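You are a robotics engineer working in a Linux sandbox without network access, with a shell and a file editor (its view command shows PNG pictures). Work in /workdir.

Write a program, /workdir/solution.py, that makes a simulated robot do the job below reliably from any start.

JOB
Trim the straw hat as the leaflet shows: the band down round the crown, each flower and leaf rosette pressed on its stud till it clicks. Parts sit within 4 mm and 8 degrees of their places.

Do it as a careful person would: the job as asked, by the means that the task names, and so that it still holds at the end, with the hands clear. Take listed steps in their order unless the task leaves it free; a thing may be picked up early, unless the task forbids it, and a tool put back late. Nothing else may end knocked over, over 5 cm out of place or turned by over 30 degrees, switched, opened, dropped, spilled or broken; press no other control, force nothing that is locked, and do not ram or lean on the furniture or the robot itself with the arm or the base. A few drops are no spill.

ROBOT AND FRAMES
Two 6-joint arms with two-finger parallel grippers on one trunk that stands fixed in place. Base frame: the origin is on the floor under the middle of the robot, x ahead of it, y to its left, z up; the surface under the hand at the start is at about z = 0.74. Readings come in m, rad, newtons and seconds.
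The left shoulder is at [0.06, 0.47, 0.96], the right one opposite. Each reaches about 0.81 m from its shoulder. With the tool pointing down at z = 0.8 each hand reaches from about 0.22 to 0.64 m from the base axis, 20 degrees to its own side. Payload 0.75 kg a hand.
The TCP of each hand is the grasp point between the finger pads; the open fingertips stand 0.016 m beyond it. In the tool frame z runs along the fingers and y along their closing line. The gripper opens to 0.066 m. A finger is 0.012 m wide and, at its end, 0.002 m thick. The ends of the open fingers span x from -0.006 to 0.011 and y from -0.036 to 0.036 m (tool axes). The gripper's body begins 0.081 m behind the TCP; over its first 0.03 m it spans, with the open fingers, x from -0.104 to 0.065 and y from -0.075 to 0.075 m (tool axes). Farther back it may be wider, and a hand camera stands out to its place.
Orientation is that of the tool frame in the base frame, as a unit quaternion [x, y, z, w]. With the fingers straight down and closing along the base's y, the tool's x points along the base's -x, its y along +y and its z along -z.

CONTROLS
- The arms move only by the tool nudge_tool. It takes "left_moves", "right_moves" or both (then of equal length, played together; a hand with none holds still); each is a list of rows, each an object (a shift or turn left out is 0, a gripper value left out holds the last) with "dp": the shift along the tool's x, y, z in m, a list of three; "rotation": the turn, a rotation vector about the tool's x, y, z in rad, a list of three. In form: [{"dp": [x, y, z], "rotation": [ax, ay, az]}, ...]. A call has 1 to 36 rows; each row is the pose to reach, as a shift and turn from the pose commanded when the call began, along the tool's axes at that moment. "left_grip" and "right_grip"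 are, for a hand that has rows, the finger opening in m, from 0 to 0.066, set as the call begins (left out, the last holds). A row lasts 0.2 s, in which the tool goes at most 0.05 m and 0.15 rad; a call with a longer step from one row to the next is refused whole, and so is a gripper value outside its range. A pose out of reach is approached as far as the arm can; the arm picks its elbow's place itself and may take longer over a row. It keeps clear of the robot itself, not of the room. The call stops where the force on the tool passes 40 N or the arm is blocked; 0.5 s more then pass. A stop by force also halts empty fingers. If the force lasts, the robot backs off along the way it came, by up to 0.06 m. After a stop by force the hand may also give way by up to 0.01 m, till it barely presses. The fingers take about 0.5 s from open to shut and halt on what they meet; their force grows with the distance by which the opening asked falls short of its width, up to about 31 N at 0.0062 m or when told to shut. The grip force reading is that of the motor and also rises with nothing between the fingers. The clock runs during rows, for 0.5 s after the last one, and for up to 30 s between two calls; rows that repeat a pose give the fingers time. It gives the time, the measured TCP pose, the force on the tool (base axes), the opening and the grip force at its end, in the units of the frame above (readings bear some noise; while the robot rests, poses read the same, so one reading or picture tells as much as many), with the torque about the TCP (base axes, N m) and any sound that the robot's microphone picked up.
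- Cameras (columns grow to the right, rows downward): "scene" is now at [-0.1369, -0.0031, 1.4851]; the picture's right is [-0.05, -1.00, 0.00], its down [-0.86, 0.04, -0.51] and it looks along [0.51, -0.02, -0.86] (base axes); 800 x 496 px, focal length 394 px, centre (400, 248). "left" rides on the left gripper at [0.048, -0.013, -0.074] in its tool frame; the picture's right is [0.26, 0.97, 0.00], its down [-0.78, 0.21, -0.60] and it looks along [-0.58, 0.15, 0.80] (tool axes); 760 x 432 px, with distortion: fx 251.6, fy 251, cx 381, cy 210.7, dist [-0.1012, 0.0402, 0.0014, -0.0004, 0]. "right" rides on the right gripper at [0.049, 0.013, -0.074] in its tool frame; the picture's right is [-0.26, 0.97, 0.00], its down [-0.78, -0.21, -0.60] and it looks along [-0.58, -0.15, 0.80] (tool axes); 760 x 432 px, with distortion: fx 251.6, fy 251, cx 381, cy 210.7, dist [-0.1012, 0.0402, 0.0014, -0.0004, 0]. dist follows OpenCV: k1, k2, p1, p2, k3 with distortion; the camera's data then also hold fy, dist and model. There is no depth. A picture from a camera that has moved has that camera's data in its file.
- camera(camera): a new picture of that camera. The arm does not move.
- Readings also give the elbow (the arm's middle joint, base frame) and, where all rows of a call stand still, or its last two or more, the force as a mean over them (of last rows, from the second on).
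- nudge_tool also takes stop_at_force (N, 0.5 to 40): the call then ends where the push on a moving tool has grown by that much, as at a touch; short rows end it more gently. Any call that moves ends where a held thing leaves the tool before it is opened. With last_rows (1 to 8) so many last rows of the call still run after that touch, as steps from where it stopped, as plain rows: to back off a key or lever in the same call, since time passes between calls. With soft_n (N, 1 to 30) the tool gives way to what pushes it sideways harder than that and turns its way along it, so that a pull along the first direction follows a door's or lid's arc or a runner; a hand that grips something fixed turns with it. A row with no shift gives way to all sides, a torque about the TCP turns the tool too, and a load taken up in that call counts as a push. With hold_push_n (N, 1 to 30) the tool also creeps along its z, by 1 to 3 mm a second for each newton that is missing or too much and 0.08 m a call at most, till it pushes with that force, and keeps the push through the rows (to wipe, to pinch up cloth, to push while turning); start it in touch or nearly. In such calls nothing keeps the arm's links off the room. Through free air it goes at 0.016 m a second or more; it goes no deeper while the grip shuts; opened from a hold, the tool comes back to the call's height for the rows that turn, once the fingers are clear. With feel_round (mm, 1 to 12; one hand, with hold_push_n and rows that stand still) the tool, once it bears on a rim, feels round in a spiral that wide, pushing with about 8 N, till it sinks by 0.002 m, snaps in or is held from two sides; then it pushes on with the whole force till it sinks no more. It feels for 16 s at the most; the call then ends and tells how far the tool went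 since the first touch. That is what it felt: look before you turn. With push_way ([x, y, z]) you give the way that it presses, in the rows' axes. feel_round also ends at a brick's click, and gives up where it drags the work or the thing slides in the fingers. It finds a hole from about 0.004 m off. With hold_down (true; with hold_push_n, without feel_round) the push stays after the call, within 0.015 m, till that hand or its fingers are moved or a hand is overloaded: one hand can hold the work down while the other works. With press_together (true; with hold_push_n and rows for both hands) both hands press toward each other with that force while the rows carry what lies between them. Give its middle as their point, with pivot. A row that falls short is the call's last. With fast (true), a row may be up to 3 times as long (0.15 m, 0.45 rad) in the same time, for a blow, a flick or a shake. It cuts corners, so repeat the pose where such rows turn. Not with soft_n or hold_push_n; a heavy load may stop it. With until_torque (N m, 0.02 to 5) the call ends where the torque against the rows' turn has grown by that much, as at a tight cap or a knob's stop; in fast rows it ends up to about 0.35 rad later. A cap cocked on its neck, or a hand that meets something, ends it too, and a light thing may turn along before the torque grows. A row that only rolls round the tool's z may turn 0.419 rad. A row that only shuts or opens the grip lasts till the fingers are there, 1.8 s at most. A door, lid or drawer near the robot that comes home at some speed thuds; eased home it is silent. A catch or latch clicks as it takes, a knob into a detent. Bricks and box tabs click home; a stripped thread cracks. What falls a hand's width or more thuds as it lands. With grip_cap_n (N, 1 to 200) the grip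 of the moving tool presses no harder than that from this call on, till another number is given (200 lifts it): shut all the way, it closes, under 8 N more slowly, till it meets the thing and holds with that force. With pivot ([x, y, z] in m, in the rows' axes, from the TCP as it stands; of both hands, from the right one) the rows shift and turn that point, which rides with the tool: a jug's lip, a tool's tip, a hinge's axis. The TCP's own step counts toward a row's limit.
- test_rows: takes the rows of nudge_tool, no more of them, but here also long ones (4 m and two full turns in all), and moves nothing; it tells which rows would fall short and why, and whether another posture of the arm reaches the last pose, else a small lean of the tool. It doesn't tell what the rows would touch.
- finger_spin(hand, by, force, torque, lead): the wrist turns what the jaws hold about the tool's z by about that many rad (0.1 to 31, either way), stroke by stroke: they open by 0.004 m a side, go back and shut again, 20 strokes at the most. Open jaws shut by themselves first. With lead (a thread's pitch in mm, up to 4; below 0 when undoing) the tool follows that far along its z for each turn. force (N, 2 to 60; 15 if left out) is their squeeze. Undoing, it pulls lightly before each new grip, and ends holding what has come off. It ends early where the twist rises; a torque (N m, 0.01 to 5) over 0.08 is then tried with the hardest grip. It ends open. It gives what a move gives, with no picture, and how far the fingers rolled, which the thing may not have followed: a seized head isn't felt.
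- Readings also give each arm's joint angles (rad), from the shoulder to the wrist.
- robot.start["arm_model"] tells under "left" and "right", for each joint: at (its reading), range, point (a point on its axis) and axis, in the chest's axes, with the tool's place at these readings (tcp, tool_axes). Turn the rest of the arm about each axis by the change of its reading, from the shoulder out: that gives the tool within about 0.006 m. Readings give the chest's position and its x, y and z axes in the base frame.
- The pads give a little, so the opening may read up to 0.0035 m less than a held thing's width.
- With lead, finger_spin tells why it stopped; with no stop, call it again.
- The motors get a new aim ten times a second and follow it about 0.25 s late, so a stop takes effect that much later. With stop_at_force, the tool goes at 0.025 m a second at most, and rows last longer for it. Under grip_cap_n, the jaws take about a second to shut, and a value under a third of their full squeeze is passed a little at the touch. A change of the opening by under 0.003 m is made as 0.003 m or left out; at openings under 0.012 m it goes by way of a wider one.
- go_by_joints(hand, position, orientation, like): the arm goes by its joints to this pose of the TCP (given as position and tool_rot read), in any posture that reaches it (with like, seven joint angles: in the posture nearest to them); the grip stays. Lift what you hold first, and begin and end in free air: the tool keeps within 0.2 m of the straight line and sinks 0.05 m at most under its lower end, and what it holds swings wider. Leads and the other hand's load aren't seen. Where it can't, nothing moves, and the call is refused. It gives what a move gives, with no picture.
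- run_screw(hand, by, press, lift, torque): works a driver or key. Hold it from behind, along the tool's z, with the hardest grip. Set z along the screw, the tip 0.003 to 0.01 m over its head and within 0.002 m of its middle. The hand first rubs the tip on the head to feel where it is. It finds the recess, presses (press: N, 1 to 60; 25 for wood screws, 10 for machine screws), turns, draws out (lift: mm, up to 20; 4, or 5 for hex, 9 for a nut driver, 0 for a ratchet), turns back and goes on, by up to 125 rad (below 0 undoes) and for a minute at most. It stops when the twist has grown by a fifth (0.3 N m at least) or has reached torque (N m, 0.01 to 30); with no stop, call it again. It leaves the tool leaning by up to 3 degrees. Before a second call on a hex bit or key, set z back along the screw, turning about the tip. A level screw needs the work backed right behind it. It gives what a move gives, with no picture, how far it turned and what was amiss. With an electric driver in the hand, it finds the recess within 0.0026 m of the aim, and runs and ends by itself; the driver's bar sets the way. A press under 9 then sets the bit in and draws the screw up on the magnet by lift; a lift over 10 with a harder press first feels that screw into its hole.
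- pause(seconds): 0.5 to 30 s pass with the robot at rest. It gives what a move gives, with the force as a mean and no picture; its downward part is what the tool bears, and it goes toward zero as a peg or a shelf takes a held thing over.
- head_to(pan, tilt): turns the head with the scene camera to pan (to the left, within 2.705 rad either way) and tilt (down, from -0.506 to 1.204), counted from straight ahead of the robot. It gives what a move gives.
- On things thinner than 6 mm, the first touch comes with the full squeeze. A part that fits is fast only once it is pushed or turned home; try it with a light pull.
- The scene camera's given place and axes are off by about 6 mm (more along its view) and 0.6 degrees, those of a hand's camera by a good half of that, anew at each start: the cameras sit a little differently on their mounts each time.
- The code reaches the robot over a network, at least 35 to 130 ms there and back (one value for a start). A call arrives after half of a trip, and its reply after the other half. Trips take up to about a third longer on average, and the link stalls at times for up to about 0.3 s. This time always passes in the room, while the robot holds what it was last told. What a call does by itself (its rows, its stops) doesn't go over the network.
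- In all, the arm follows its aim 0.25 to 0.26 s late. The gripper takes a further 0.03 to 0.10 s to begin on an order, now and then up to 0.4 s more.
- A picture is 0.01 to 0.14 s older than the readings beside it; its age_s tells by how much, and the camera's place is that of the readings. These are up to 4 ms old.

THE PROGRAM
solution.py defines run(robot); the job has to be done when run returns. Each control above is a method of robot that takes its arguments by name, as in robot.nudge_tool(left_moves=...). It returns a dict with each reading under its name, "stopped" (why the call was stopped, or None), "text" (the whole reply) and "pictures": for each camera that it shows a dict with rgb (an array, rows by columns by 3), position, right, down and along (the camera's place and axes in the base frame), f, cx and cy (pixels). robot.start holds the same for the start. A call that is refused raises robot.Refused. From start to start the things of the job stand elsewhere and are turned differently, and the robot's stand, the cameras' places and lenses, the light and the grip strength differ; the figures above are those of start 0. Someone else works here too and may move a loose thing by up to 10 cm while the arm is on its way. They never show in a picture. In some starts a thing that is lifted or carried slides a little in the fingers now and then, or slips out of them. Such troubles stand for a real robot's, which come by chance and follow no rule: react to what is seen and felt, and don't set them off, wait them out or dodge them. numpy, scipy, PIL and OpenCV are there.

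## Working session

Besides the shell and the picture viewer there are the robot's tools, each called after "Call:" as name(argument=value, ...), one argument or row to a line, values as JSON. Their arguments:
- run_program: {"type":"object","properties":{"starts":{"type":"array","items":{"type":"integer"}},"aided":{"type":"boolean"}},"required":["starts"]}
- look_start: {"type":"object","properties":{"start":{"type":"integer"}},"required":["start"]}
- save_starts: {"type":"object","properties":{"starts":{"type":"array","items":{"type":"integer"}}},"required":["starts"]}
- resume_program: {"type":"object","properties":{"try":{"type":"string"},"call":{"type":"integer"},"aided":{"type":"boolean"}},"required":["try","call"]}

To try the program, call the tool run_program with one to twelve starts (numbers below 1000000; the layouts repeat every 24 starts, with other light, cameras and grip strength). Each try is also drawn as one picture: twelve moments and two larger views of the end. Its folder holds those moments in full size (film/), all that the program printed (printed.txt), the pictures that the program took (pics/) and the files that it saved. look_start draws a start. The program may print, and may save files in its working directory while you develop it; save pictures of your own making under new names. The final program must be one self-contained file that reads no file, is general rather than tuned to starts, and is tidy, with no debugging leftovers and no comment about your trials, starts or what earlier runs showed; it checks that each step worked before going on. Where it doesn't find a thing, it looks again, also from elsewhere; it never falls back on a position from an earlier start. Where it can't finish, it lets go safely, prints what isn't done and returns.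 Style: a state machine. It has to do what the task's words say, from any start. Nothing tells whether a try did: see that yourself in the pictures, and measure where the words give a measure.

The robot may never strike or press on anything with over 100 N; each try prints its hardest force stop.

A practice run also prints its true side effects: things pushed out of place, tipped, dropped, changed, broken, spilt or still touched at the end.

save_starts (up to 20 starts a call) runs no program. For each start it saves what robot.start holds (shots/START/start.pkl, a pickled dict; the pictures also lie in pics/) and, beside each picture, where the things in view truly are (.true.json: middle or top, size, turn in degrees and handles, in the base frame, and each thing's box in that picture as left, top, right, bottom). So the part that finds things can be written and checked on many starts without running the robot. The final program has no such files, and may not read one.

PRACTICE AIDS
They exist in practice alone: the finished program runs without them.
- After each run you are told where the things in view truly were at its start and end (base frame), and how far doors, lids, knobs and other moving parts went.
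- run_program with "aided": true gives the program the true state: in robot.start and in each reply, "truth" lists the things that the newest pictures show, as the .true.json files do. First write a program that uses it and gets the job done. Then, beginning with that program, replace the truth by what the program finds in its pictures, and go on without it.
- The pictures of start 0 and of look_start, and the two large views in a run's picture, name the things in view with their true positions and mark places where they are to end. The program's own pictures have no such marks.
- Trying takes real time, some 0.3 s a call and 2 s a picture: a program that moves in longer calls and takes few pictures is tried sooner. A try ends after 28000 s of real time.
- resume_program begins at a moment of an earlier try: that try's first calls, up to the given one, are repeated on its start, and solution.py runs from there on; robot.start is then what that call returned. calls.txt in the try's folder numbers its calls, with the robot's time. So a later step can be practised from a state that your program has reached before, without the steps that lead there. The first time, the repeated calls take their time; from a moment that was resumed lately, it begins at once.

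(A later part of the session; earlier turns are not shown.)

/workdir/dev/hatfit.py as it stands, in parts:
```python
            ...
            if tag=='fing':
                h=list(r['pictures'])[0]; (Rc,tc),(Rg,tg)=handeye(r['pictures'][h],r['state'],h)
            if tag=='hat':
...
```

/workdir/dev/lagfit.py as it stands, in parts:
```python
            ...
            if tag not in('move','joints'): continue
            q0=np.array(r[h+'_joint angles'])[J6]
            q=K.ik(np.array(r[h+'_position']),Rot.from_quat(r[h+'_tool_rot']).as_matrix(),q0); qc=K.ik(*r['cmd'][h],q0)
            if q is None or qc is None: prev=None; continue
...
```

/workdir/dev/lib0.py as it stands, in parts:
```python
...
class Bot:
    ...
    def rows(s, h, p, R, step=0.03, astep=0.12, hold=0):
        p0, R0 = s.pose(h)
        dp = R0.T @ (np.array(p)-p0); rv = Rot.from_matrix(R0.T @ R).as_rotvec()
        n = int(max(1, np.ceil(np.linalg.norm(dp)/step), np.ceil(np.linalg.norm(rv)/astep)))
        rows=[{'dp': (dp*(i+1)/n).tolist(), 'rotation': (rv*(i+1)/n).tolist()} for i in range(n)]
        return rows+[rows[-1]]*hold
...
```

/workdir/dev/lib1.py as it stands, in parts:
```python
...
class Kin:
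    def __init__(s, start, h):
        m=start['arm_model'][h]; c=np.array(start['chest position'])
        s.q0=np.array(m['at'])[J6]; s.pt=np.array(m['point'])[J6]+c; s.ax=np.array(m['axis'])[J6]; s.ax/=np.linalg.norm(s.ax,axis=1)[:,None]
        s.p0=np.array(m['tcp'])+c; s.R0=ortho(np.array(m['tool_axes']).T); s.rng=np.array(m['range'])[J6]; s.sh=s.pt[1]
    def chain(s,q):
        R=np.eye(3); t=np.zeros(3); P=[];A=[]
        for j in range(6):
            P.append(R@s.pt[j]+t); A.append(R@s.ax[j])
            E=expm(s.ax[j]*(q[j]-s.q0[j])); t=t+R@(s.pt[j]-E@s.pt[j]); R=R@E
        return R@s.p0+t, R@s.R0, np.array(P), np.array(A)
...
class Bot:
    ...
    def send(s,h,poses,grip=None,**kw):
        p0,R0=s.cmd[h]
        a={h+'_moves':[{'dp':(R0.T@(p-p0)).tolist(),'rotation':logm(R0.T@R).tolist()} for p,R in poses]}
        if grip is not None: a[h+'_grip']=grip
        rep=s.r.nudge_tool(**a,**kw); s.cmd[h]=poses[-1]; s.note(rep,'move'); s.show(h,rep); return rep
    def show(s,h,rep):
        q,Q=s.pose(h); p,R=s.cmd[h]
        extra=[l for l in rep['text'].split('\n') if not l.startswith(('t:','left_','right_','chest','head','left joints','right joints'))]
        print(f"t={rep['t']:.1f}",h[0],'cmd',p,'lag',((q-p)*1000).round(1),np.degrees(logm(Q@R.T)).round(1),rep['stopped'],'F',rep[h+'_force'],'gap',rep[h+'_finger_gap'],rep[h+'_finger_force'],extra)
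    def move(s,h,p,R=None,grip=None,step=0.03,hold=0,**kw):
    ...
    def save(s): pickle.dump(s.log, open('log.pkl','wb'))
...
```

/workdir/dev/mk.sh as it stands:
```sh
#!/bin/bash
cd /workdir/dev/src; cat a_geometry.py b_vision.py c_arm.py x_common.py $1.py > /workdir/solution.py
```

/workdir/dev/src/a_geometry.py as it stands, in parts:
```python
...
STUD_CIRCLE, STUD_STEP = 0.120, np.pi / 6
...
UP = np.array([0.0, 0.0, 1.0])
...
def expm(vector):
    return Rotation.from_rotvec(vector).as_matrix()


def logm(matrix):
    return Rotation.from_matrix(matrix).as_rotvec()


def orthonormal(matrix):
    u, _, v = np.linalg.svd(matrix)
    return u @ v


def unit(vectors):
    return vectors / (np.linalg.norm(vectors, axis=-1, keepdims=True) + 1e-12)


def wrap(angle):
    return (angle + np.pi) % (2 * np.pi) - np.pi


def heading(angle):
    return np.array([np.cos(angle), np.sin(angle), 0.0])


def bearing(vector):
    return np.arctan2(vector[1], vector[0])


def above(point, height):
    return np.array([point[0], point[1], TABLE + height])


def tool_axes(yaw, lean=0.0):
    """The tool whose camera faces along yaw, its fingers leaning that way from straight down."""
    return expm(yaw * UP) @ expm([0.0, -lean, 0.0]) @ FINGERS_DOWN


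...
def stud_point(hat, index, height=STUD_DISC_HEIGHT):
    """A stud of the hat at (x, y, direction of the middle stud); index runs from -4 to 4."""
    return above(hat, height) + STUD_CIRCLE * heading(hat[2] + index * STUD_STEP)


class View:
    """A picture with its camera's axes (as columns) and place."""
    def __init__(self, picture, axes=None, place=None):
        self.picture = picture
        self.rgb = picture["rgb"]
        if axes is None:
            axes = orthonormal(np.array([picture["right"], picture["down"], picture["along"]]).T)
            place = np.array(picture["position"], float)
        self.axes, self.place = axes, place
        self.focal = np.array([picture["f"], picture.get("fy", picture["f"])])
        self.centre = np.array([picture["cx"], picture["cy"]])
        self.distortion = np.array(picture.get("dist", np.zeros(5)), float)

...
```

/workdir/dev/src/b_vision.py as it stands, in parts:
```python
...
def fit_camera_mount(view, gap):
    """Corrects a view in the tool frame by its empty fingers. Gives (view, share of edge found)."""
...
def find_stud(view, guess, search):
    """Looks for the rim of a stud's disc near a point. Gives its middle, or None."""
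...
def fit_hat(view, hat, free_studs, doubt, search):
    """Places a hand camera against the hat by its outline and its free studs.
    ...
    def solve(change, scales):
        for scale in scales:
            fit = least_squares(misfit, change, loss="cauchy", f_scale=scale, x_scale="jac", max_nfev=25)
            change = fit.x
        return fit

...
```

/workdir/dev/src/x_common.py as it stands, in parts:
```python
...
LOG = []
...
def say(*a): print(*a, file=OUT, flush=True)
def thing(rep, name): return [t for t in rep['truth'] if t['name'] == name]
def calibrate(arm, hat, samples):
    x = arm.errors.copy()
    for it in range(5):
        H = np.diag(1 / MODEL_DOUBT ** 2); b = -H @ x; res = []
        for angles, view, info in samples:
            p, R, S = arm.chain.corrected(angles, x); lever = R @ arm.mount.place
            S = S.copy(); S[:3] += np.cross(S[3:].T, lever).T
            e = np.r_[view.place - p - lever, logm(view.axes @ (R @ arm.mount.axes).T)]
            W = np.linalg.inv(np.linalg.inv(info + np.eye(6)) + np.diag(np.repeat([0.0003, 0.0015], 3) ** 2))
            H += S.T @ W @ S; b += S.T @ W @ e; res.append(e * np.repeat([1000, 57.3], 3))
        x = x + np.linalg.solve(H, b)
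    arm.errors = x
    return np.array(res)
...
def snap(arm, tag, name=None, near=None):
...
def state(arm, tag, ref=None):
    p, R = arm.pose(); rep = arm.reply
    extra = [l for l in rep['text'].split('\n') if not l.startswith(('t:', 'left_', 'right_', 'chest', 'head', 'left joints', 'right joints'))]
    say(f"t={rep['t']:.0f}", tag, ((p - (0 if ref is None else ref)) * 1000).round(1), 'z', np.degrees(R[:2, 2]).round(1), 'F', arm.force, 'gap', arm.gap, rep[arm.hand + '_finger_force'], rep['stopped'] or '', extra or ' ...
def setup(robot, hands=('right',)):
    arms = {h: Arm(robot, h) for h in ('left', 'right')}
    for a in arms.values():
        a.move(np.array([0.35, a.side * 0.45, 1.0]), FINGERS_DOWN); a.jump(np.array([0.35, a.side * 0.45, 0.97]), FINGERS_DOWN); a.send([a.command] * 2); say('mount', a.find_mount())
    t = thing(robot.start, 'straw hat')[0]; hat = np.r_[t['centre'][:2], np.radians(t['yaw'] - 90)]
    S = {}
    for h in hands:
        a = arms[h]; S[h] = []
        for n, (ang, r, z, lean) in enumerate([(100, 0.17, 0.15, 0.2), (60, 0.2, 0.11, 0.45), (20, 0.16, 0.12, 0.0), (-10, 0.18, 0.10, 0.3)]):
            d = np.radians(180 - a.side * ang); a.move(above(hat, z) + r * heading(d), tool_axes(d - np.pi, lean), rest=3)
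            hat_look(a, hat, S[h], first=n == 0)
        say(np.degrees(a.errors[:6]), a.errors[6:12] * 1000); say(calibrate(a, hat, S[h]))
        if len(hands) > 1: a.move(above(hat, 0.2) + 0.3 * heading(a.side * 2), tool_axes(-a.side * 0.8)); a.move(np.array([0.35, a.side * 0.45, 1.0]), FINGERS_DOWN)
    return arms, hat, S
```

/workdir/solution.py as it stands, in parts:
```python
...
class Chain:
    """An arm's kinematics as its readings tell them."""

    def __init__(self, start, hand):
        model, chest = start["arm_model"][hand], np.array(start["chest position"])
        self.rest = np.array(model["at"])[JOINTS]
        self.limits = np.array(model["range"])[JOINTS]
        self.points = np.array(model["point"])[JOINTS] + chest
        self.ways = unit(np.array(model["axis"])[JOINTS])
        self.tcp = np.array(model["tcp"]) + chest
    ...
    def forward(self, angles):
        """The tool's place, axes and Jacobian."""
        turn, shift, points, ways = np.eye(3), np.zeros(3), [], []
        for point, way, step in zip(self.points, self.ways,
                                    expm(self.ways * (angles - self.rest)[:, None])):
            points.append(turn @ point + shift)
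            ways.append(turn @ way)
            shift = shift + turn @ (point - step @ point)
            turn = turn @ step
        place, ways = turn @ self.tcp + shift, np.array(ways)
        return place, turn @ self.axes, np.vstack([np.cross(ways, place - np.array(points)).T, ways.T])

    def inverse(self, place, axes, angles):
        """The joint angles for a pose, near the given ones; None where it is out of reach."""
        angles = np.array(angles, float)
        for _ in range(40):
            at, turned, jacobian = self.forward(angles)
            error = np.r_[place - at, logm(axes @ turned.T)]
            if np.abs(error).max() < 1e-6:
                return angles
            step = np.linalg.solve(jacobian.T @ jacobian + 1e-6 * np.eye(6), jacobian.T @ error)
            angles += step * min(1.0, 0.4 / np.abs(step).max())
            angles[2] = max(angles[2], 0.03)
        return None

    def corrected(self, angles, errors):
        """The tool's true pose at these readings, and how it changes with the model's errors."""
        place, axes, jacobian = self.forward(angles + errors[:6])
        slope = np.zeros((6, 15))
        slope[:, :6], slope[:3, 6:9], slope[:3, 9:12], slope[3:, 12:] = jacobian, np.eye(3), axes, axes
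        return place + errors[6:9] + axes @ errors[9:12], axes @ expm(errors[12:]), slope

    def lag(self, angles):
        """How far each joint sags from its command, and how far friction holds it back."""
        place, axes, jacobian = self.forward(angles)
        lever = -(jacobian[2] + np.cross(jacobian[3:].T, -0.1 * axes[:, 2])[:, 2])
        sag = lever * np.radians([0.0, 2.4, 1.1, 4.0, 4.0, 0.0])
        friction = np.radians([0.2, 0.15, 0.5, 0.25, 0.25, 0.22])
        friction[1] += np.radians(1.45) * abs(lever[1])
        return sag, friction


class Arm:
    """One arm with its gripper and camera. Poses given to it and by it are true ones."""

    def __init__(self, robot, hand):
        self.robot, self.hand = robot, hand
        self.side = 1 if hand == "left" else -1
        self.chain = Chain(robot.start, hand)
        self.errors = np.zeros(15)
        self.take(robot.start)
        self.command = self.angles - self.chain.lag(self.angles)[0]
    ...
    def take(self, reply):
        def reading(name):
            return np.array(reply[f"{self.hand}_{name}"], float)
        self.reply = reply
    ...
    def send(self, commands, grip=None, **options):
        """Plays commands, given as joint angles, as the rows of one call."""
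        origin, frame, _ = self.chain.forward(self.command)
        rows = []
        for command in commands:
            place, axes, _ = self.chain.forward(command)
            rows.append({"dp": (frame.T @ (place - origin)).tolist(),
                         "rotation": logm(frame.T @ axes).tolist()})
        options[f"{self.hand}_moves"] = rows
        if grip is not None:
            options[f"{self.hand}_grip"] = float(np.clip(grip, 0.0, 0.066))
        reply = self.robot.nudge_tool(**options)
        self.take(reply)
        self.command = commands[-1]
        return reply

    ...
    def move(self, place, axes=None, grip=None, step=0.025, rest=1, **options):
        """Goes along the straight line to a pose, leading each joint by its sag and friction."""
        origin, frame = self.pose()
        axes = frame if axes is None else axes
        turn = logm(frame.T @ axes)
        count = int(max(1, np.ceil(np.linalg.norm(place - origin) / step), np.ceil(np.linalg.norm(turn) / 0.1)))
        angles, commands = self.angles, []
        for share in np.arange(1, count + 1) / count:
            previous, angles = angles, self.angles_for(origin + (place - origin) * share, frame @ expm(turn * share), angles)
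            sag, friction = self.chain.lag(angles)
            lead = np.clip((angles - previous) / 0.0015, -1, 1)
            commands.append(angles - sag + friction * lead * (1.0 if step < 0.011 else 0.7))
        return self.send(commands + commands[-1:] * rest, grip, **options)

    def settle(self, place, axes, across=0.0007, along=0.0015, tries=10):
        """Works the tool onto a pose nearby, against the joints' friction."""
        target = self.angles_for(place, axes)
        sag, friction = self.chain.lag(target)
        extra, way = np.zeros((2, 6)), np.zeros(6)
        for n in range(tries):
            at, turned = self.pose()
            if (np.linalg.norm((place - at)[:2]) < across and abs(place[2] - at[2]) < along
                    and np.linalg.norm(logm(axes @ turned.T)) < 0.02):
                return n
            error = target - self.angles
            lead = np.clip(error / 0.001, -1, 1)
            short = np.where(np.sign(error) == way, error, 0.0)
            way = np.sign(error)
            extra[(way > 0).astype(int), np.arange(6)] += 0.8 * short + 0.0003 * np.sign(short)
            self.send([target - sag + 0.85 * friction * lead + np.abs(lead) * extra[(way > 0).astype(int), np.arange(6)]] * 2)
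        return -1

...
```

```bash
cd /workdir; cat > dev/src/c_arm.py <<'EOF'


# ---------------------------------------------------------------- the arms

JOINTS = [0, 1, 3, 4, 5, 6]
# Expected errors of an arm's model: joint zeros, shift of its base, shift and turn of its
# tool, tilt of its base.
MODEL_DOUBT = np.r_[np.radians([1.2, 1.0, 1.0, 3, 3, 4]), [0.007, 0.007, 0.003], [0.0008] * 3,
                    [0.004] * 3, [0.011] * 2]
STIFFNESS = np.array([250.0, 250.0, 250.0, 80.0, 80.0, 80.0])   # N m per rad


class Chain:
    """An arm's kinematics as its readings tell them."""

    def __init__(self, start, hand):
        model, chest = start["arm_model"][hand], np.array(start["chest position"])
        self.rest = np.array(model["at"])[JOINTS]
        self.limits = np.array(model["range"])[JOINTS]
        self.points = np.array(model["point"])[JOINTS] + chest
        self.ways = unit(np.array(model["axis"])[JOINTS])
        self.tcp = np.array(model["tcp"]) + chest
        self.axes = orthonormal(np.array(model["tool_axes"]).T)
        self.shoulder = self.points[1]

    def forward(self, angles):
        """The tool's place, axes and Jacobian."""
        turn, shift, points, ways = np.eye(3), np.zeros(3), [], []
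        for point, way, step in zip(self.points, self.ways,
                                    expm(self.ways * (angles - self.rest)[:, None])):
            points.append(turn @ point + shift)
            ways.append(turn @ way)
            shift = shift + turn @ (point - step @ point)
            turn = turn @ step
        place, ways = turn @ self.tcp + shift, np.array(ways)
        return place, turn @ self.axes, np.vstack([np.cross(ways, place - np.array(points)).T, ways.T])

    def inverse(self, place, axes, angles):
        """The joint angles for a pose, near the given ones; None where it is out of reach."""
        angles = np.array(angles, float)
        for _ in range(40):
            at, turned, jacobian = self.forward(angles)
            error = np.r_[place - at, logm(axes @ turned.T)]
            if np.abs(error).max() < 1e-6:
                return angles
            step = np.linalg.solve(jacobian.T @ jacobian + 1e-6 * np.eye(6), jacobian.T @ error)
            angles += step * min(1.0, 0.4 / np.abs(step).max())
            angles[2] = max(angles[2], 0.03)
        return None

    def corrected(self, angles, errors):
        """The tool's true pose at these readings, and how it changes with the model's errors."""
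        place, axes, jacobian = self.forward(angles + errors[:6])
        tilt = expm(np.r_[errors[15:], 0.0])
        place, axes = tilt @ (place - self.shoulder), tilt @ axes
        slope = np.zeros((6, 17))
        slope[:, :6], slope[:3, 6:9], slope[:3, 9:12], slope[3:, 12:15] = jacobian, np.eye(3), axes, axes
        slope[:, 15:] = np.c_[np.cross(np.eye(3)[:2], place), np.eye(3)[:2]].T
        return place + self.shoulder + errors[6:9] + axes @ errors[9:12], axes @ expm(errors[12:15]), slope

    def readings_for(self, place, axes, errors, near):
        """The joint readings at which the tool truly has this pose; None out of reach."""
        axes = axes @ expm(-errors[12:15])
        untilt = expm(np.r_[-errors[15:], 0.0])
        place = untilt @ (place - self.shoulder - errors[6:9] - axes @ errors[9:12]) + self.shoulder
        angles = self.inverse(place, untilt @ axes, near + errors[:6])
        return None if angles is None else angles - errors[:6]

    def lag(self, angles):
        """How far each joint sags from its command, and how far friction holds it back."""
        _, axes, jacobian = self.forward(angles)
        lever = -(jacobian[2] + np.cross(jacobian[3:].T, -0.1 * axes[:, 2])[:, 2])
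        sag = lever * np.radians([0.0, 2.4, 1.1, 4.0, 4.0, 0.0])
        friction = np.radians([0.2, 0.15, 0.5, 0.25, 0.25, 0.22])
        friction[1] += np.radians(1.45) * abs(lever[1])
        return sag, friction


class Arm:
    """One arm with its gripper and camera. Poses given to it and by it are true ones."""

    def __init__(self, robot, hand):
        self.robot, self.hand = robot, hand
        self.side = 1 if hand == "left" else -1
        self.chain = Chain(robot.start, hand)
        self.errors = np.zeros(len(MODEL_DOUBT))
        self.take(robot.start)
        self.command = self.angles - self.chain.lag(self.angles)[0]
        self.extra_lead = np.zeros((2, 6))
        self.mount = self.given_mount = None

    def take(self, reply):
        def reading(name):
            return np.array(reply[f"{self.hand}_{name}"], float)
        self.reply = reply
        self.read_pose = reading("position"), Rotation.from_quat(reading("tool_rot")).as_matrix()
        self.angles = reading("joint angles")[JOINTS]
        self.gap, self.force = float(reading("finger_gap")), reading("force")
        place, axes, jacobian = self.chain.forward(self.angles)
        weights = np.repeat([1 / 0.0002, 1 / 0.0008], 3)
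        error = np.r_[self.read_pose[0] - place, logm(self.read_pose[1] @ axes.T)] * weights
        slope = jacobian * weights[:, None]
        self.angles += np.linalg.solve(slope.T @ slope + np.eye(6) / 0.0008 ** 2, slope.T @ error)

    def pose(self):
        return self.chain.corrected(self.angles, self.errors)[:2]

    def angles_for(self, place, axes, near=None):
        return self.chain.readings_for(place, axes, self.errors, self.angles if near is None else near)

    def send(self, commands, grip=None, **options):
        """Plays commands, given as joint angles, as rows. Tells whether they all ran."""
        steps, previous = [], self.command
        for command in commands:
            (start, frame, _), (end, axes, _) = self.chain.forward(previous), self.chain.forward(command)
            count = int(1 + max(np.linalg.norm(end - start) / 0.04, np.linalg.norm(logm(frame.T @ axes)) / 0.125))
            steps += [previous + (command - previous) * (n + 1) / count for n in range(count)]
            previous = command
        if grip is not None:
            options[f"{self.hand}_grip"] = float(np.clip(grip, 0.0, 0.066))
        for first in range(0, len(steps), 36):
            origin, frame, _ = self.chain.forward(self.command)
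            poses = [self.chain.forward(step) for step in steps[first:first + 36]]
            options[f"{self.hand}_moves"] = [
                {"dp": (frame.T @ (place - origin)).tolist(), "rotation": logm(frame.T @ axes).tolist()}
                for place, axes, _ in poses]
            self.take(self.robot.nudge_tool(**options))
            self.command = steps[first:first + 36][-1]
            if self.reply["stopped"]:
                self.command = self.angles
                return False
        return True

    def jump(self, place, axes):
        angles = self.angles_for(place, axes)
        angles = angles - self.chain.lag(angles)[0]
        place, axes, _ = self.chain.forward(angles)
        self.take(self.robot.go_by_joints(hand=self.hand, position=place.tolist(),
                                          orientation=Rotation.from_matrix(axes).as_quat().tolist(),
                                          like=np.insert(self.angles, 2, 0.0).tolist()))
        self.command = angles

    def led(self, angles, way):
        """The command that brings the joints to these angles when they move this way (-1 to 1)."""
        sag, friction = self.chain.lag(angles)
        return angles - sag + way * friction + self.extra_lead.T[np.arange(6), (way > 0) * 1] * np.abs(way) \
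            + self.extra_lead.mean(0) * (1 - np.abs(way))

    def move(self, place, axes=None, grip=None, step=0.025, rest=1, **options):
        """Goes along the straight line to a pose, leading each joint by its sag and friction."""
        origin, frame = self.pose()
        axes = frame if axes is None else axes
        turn = logm(frame.T @ axes)
        count = int(1 + max(np.linalg.norm(place - origin) / step, np.linalg.norm(turn) / 0.1))
        angles, commands = self.angles, []
        for share in np.arange(1, count + 1) / count:
            previous = angles
            angles = self.angles_for(origin + (place - origin) * share, frame @ expm(turn * share), angles)
            way = np.clip((angles - previous) / 0.0015, -1, 1)
            commands.append(self.led(angles, way * (1.0 if step < 0.011 else 0.7)))
        return self.send(commands + commands[-1:] * rest, grip, **options)

    def creep(self, change, learn=True):
        """Turns the joints by a little, and learns from it how much lead their friction takes."""
        before, way = self.angles, np.clip(change / 0.0006, -1, 1)
        done = self.send([self.led(before + change, way)] * 2)
        short = before + change - self.angles
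        for joint in np.flatnonzero((np.abs(way) == 1) & done & learn):
            stuck = abs(self.angles[joint] - before[joint]) < 0.0004
            lead = self.extra_lead[int(way[joint] > 0)]
            lead[joint] += 0.5 * short[joint] + (0.0004 * way[joint] if stuck else 0.0)
            lead[joint] = np.clip(lead[joint], -0.012, 0.012)
        return done

    def step_for(self, point, shift):
        """The joint step that shifts a point of the tool a little, by shoulder and wrist alone."""
        _, axes, jacobian = self.chain.forward(self.angles)
        slope = (jacobian[:3] + np.cross(jacobian[3:].T, axes @ point).T) * np.array([0.12, 1, 0.12, 1, 1, 0])
        change = np.linalg.pinv(slope) @ shift * np.array([0.12, 1, 0.12, 1, 1, 0])
        return change

    def settle(self, place, axes, across=0.0015, along=0.002, tries=8):
        """Works the tool onto a pose nearby, against the joints' friction."""
        target = self.angles_for(place, axes)
        for n in range(tries):
            at, turned = self.pose()
            if (np.linalg.norm((place - at)[:2]) < across and abs(place[2] - at[2]) < along
                    and np.linalg.norm(logm(axes @ turned.T)) < 0.015):
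                return n
            change = target - self.angles
            self.creep(np.where(np.abs(change) > 0.0012, change, 0.0))
        return -1

    def grip(self, opening, rows=3, **options):
        return self.send([self.command] * rows, opening, **options)

    def find_mount(self):
        view = View(self.robot.camera(camera=self.hand)["pictures"][self.hand])
        place, axes = self.read_pose
        self.given_mount = View(view.picture, axes.T @ view.axes, axes.T @ (view.place - place))
        self.mount, share = fit_camera_mount(self.given_mount, self.gap)
        return share > 0.6

    def look(self):
        self.shot = self.robot.camera(camera=self.hand)
        picture = self.shot["pictures"][self.hand]
        given = View(picture)
        axes = given.axes @ self.given_mount.axes.T
        angles = self.chain.inverse(given.place - axes @ self.given_mount.place, axes, self.angles)
        if angles is not None:
            self.angles = angles
        place, axes = self.pose()
        return View(picture, axes @ self.mount.axes, place + axes @ self.mount.place)
EOF
python3 - <<'EOF'
import re
s=open('/workdir/dev/src/x_common.py').read()
s=s.replace("            H += S.T @ W @ S; b += S.T @ W @ e;","            if it > 1: W = W / (1 + (e @ W @ e / 40) ** 2)\n            H += S.T @ W @ S; b += S.T @ W @ e;")
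s=s.replace("(-10, 0.18, 0.10, 0.3)]","(-10, 0.18, 0.10, 0.3), (35, 0.15, 0.09, 0.45), (110, 0.17, 0.09, 0.4)]")
s+='''
TRACE = []
_send = Arm.send
def send(self, *a, **k):
    r = _send(self, *a, **k); J = self.chain.forward(self.angles)[2]
    TRACE.append(np.r_[self.side, self.reply['t'], self.angles, self.command, J.T @ np.r_[self.force, self.reply[self.hand + '_ft_torque']], self.force, self.chain.lag(self.angles)[0]]); return r
Arm.send = send
def run(robot):
    try: go(robot)
    finally: pickle.dump(LOG, open('log.pkl', 'wb')); np.save('trace.npy', np.array(TRACE))
'''
open('/workdir/dev/src/x_common.py','w').write(s)
EOF
cat > dev/src/x3.py <<'EOF'
def go(robot):
    arms, hat, S = setup(robot); a = arms['right']
    todo = [t for t in robot.start['truth'] if t['size'][0] < 0.05 and t['centre'][1] < -0.1 and t['size'][2] > 0.02 and 'reel' not in t['name']]
    offs = [(0, 0), (0.002, 0), (0, 0.002), (-0.002, 0), (0.003, 0), (0, -0.003)]
    for t, k, off in zip(todo, (0, 1, 2, 3, 4, -1), offs):
        name = t['name']; c = np.array(t['centre']); say('=====', name, t, off)
        lean = 0.42; R = tool_axes(bearing(c - a.chain.shoulder) + (0.8 if c[0] < 0.35 else 0), lean)
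        foot = R.T @ (-0.009 * UP) + [0.0035, 0, 0.0125]
        g = above(c, 0) - R @ foot
        a.move(a.pose()[0] * [1, 1, 0] + [0, 0, 0.87]); a.move(g + 0.1 * UP, R, grip=0.06); a.move(g + 0.03 * UP, R); snap(a, 'hover', name)
        a.move(g, R, step=0.008); say('settle', a.settle(g, R)); state(a, 'down', g); snap(a, 'down', name)
        a.grip(0.0, 6, grip_cap_n=200 if k % 2 == 0 else 20); state(a, 'grip', g); snap(a, 'grip', name)
        a.move(g + 0.1 * UP, R, step=0.01, rest=2); state(a, 'lift', g); snap(a, 'lift', name)
        p, Q = a.pose(); tt = min(thing(a.shot, name), key=lambda t: np.linalg.norm(t['centre'] - p)); foot = Q.T @ (np.array(tt['centre']) - UP * t['size'][2] / 2 - p); say('foot', foot * 1000)
        s = stud_point(hat, k, 0.0); R = tool_axes(wrap(hat[2] + k * STUD_STEP + np.pi + (0.4 if k < 1 else 0)), lean)
        at = lambda h: s + h * UP - R @ foot
        a.move(at(0.10), R); a.move(at(0.035), R, step=0.01, rest=3); say('settle', a.settle(at(0.035), R))
        v = a.look(); f = fit_hat(v, hat, range(-4, 5), (0.005, 0.02), 0.005)
        if f: say('hatfit', (f[0].place - v.place) * 1000, np.degrees(logm(f[0].axes @ v.axes.T)), f[2])
        st = find_stud(v, stud_point(hat, k), 0.008); say('stud', None if st is None else (st - stud_point(hat, k)) * 1000)
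        if st is not None: s = above(st, 0)
        snap(a, 'over', name)
        s = s + np.array(off[0] * heading(bearing(-R[:, 0])) + off[1] * R[:, 1])
        def where():
            p, Q = a.pose(); return p + Q @ foot - s
        a.move(at(0.02), R, step=0.004)
        for i in range(30):
            e = where(); lat = np.linalg.norm(e[:2]); say('   ', i, (e * 1000).round(1), a.force, a.reply['text'].count('heard'))
            if e[2] < 0.0075 or (e[2] < 0.0125 and a.force[2] > 5): break
            down = 0.002 if (lat < 0.0007 or e[2] > 0.016 or e[2] < 0.0115) else 0.0005 if e[2] > 0.0125 else 0
            a.creep(a.step_for(foot, np.r_[-0.8 * e[:2] * (e[2] > 0.011), -down]), learn=e[2] > 0.013)
            if e[2] < 0.0115: 
                for j in range(4):
                    if where()[2] < 0.0075 or a.force[2] > 5: break
                    a.send([a.command + a.step_for(foot, -0.0015 * UP)] * 2); say('      ', (where() * 1000).round(1), a.force)
        snap(a, 'in', name)
        J = a.chain.forward(a.angles)[2]; J = J[:3] + np.cross(J[3:].T, a.pose()[1] @ foot).T
        for i in range(12):
            a.send([a.command - J.T @ (3 * UP) / STIFFNESS] * 2); say('   push', (where() * 1000).round(1), a.force, a.gap, a.reply['text'].split('heard')[1:])
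            if 'heard' in a.reply['text'] or (where()[2] > 0.008 and a.force[2] > 9): break
        snap(a, 'pushed', name)
        a.send([a.led(a.angles, np.zeros(6))] * 3); state(a, 'relax', at(0))
        a.grip(a.gap + 0.014, 3); a.move(at(0.08), R, step=0.01); snap(a, 'away', name)
        t = thing(a.shot, 'straw hat')[0]; hat = np.r_[t['centre'][:2], np.radians(t['yaw'] - 90)]
    say(np.degrees(a.extra_lead))
EOF
dev/mk.sh x3
```

```text
(no output)
```

Call:
run_program(
  starts=[8],
  aided=true,
)

```text
start 8: the program crashed; ended at 437 s after 373 calls; force stops 0; side effects: none; picture: runs/011_start8/film.png
truly, at the start (base frame, m): straw hat middle [0.415, -0.028, 0.778], turned -94.0 degrees; blue hat band middle [0.332, 0.304, 0.756], turned -74.0 degrees; leaf rosette middle [0.297, -0.388, 0.752], turned -118.0 degrees; blue anemone middle [0.388, -0.429, 0.751], turned -165.0 degrees; pink hat rose middle [0.49, 0.271, 0.756], turned -113.0 degrees; white blossom middle [0.607, -0.301, 0.751], turned -121.0 degrees; red hat rose middle [0.314, -0.249, 0.758], turned 70.0 degrees; white blossom middle [0.468, -0.274, 0.751], turned -28.0 degrees; pink hat rose middle [0.374, -0.327, 0.756], turned 38.0 degrees; blue anemone middle [0.648, 0.23, 0.751], turned -128.0 degrees; leaf rosette middle [0.5, -0.376, 0.752], turned 106.0 degrees
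truly, at the end (base frame, m): 
Traceback (most recent call last):
  File "solution.py", line 611, in run
    try: go(robot)
         ~~^^^^^^^
  File "solution.py", line 656, in go
    t = thing(a.shot, 'straw hat')[0]; hat = np.r_[t['centre'][:2], np.radians(t['yaw'] - 90)]
        ~~~~~~~~~~~~~~~~~~~~~~~~~~^^^
IndexError: list index out of range
```

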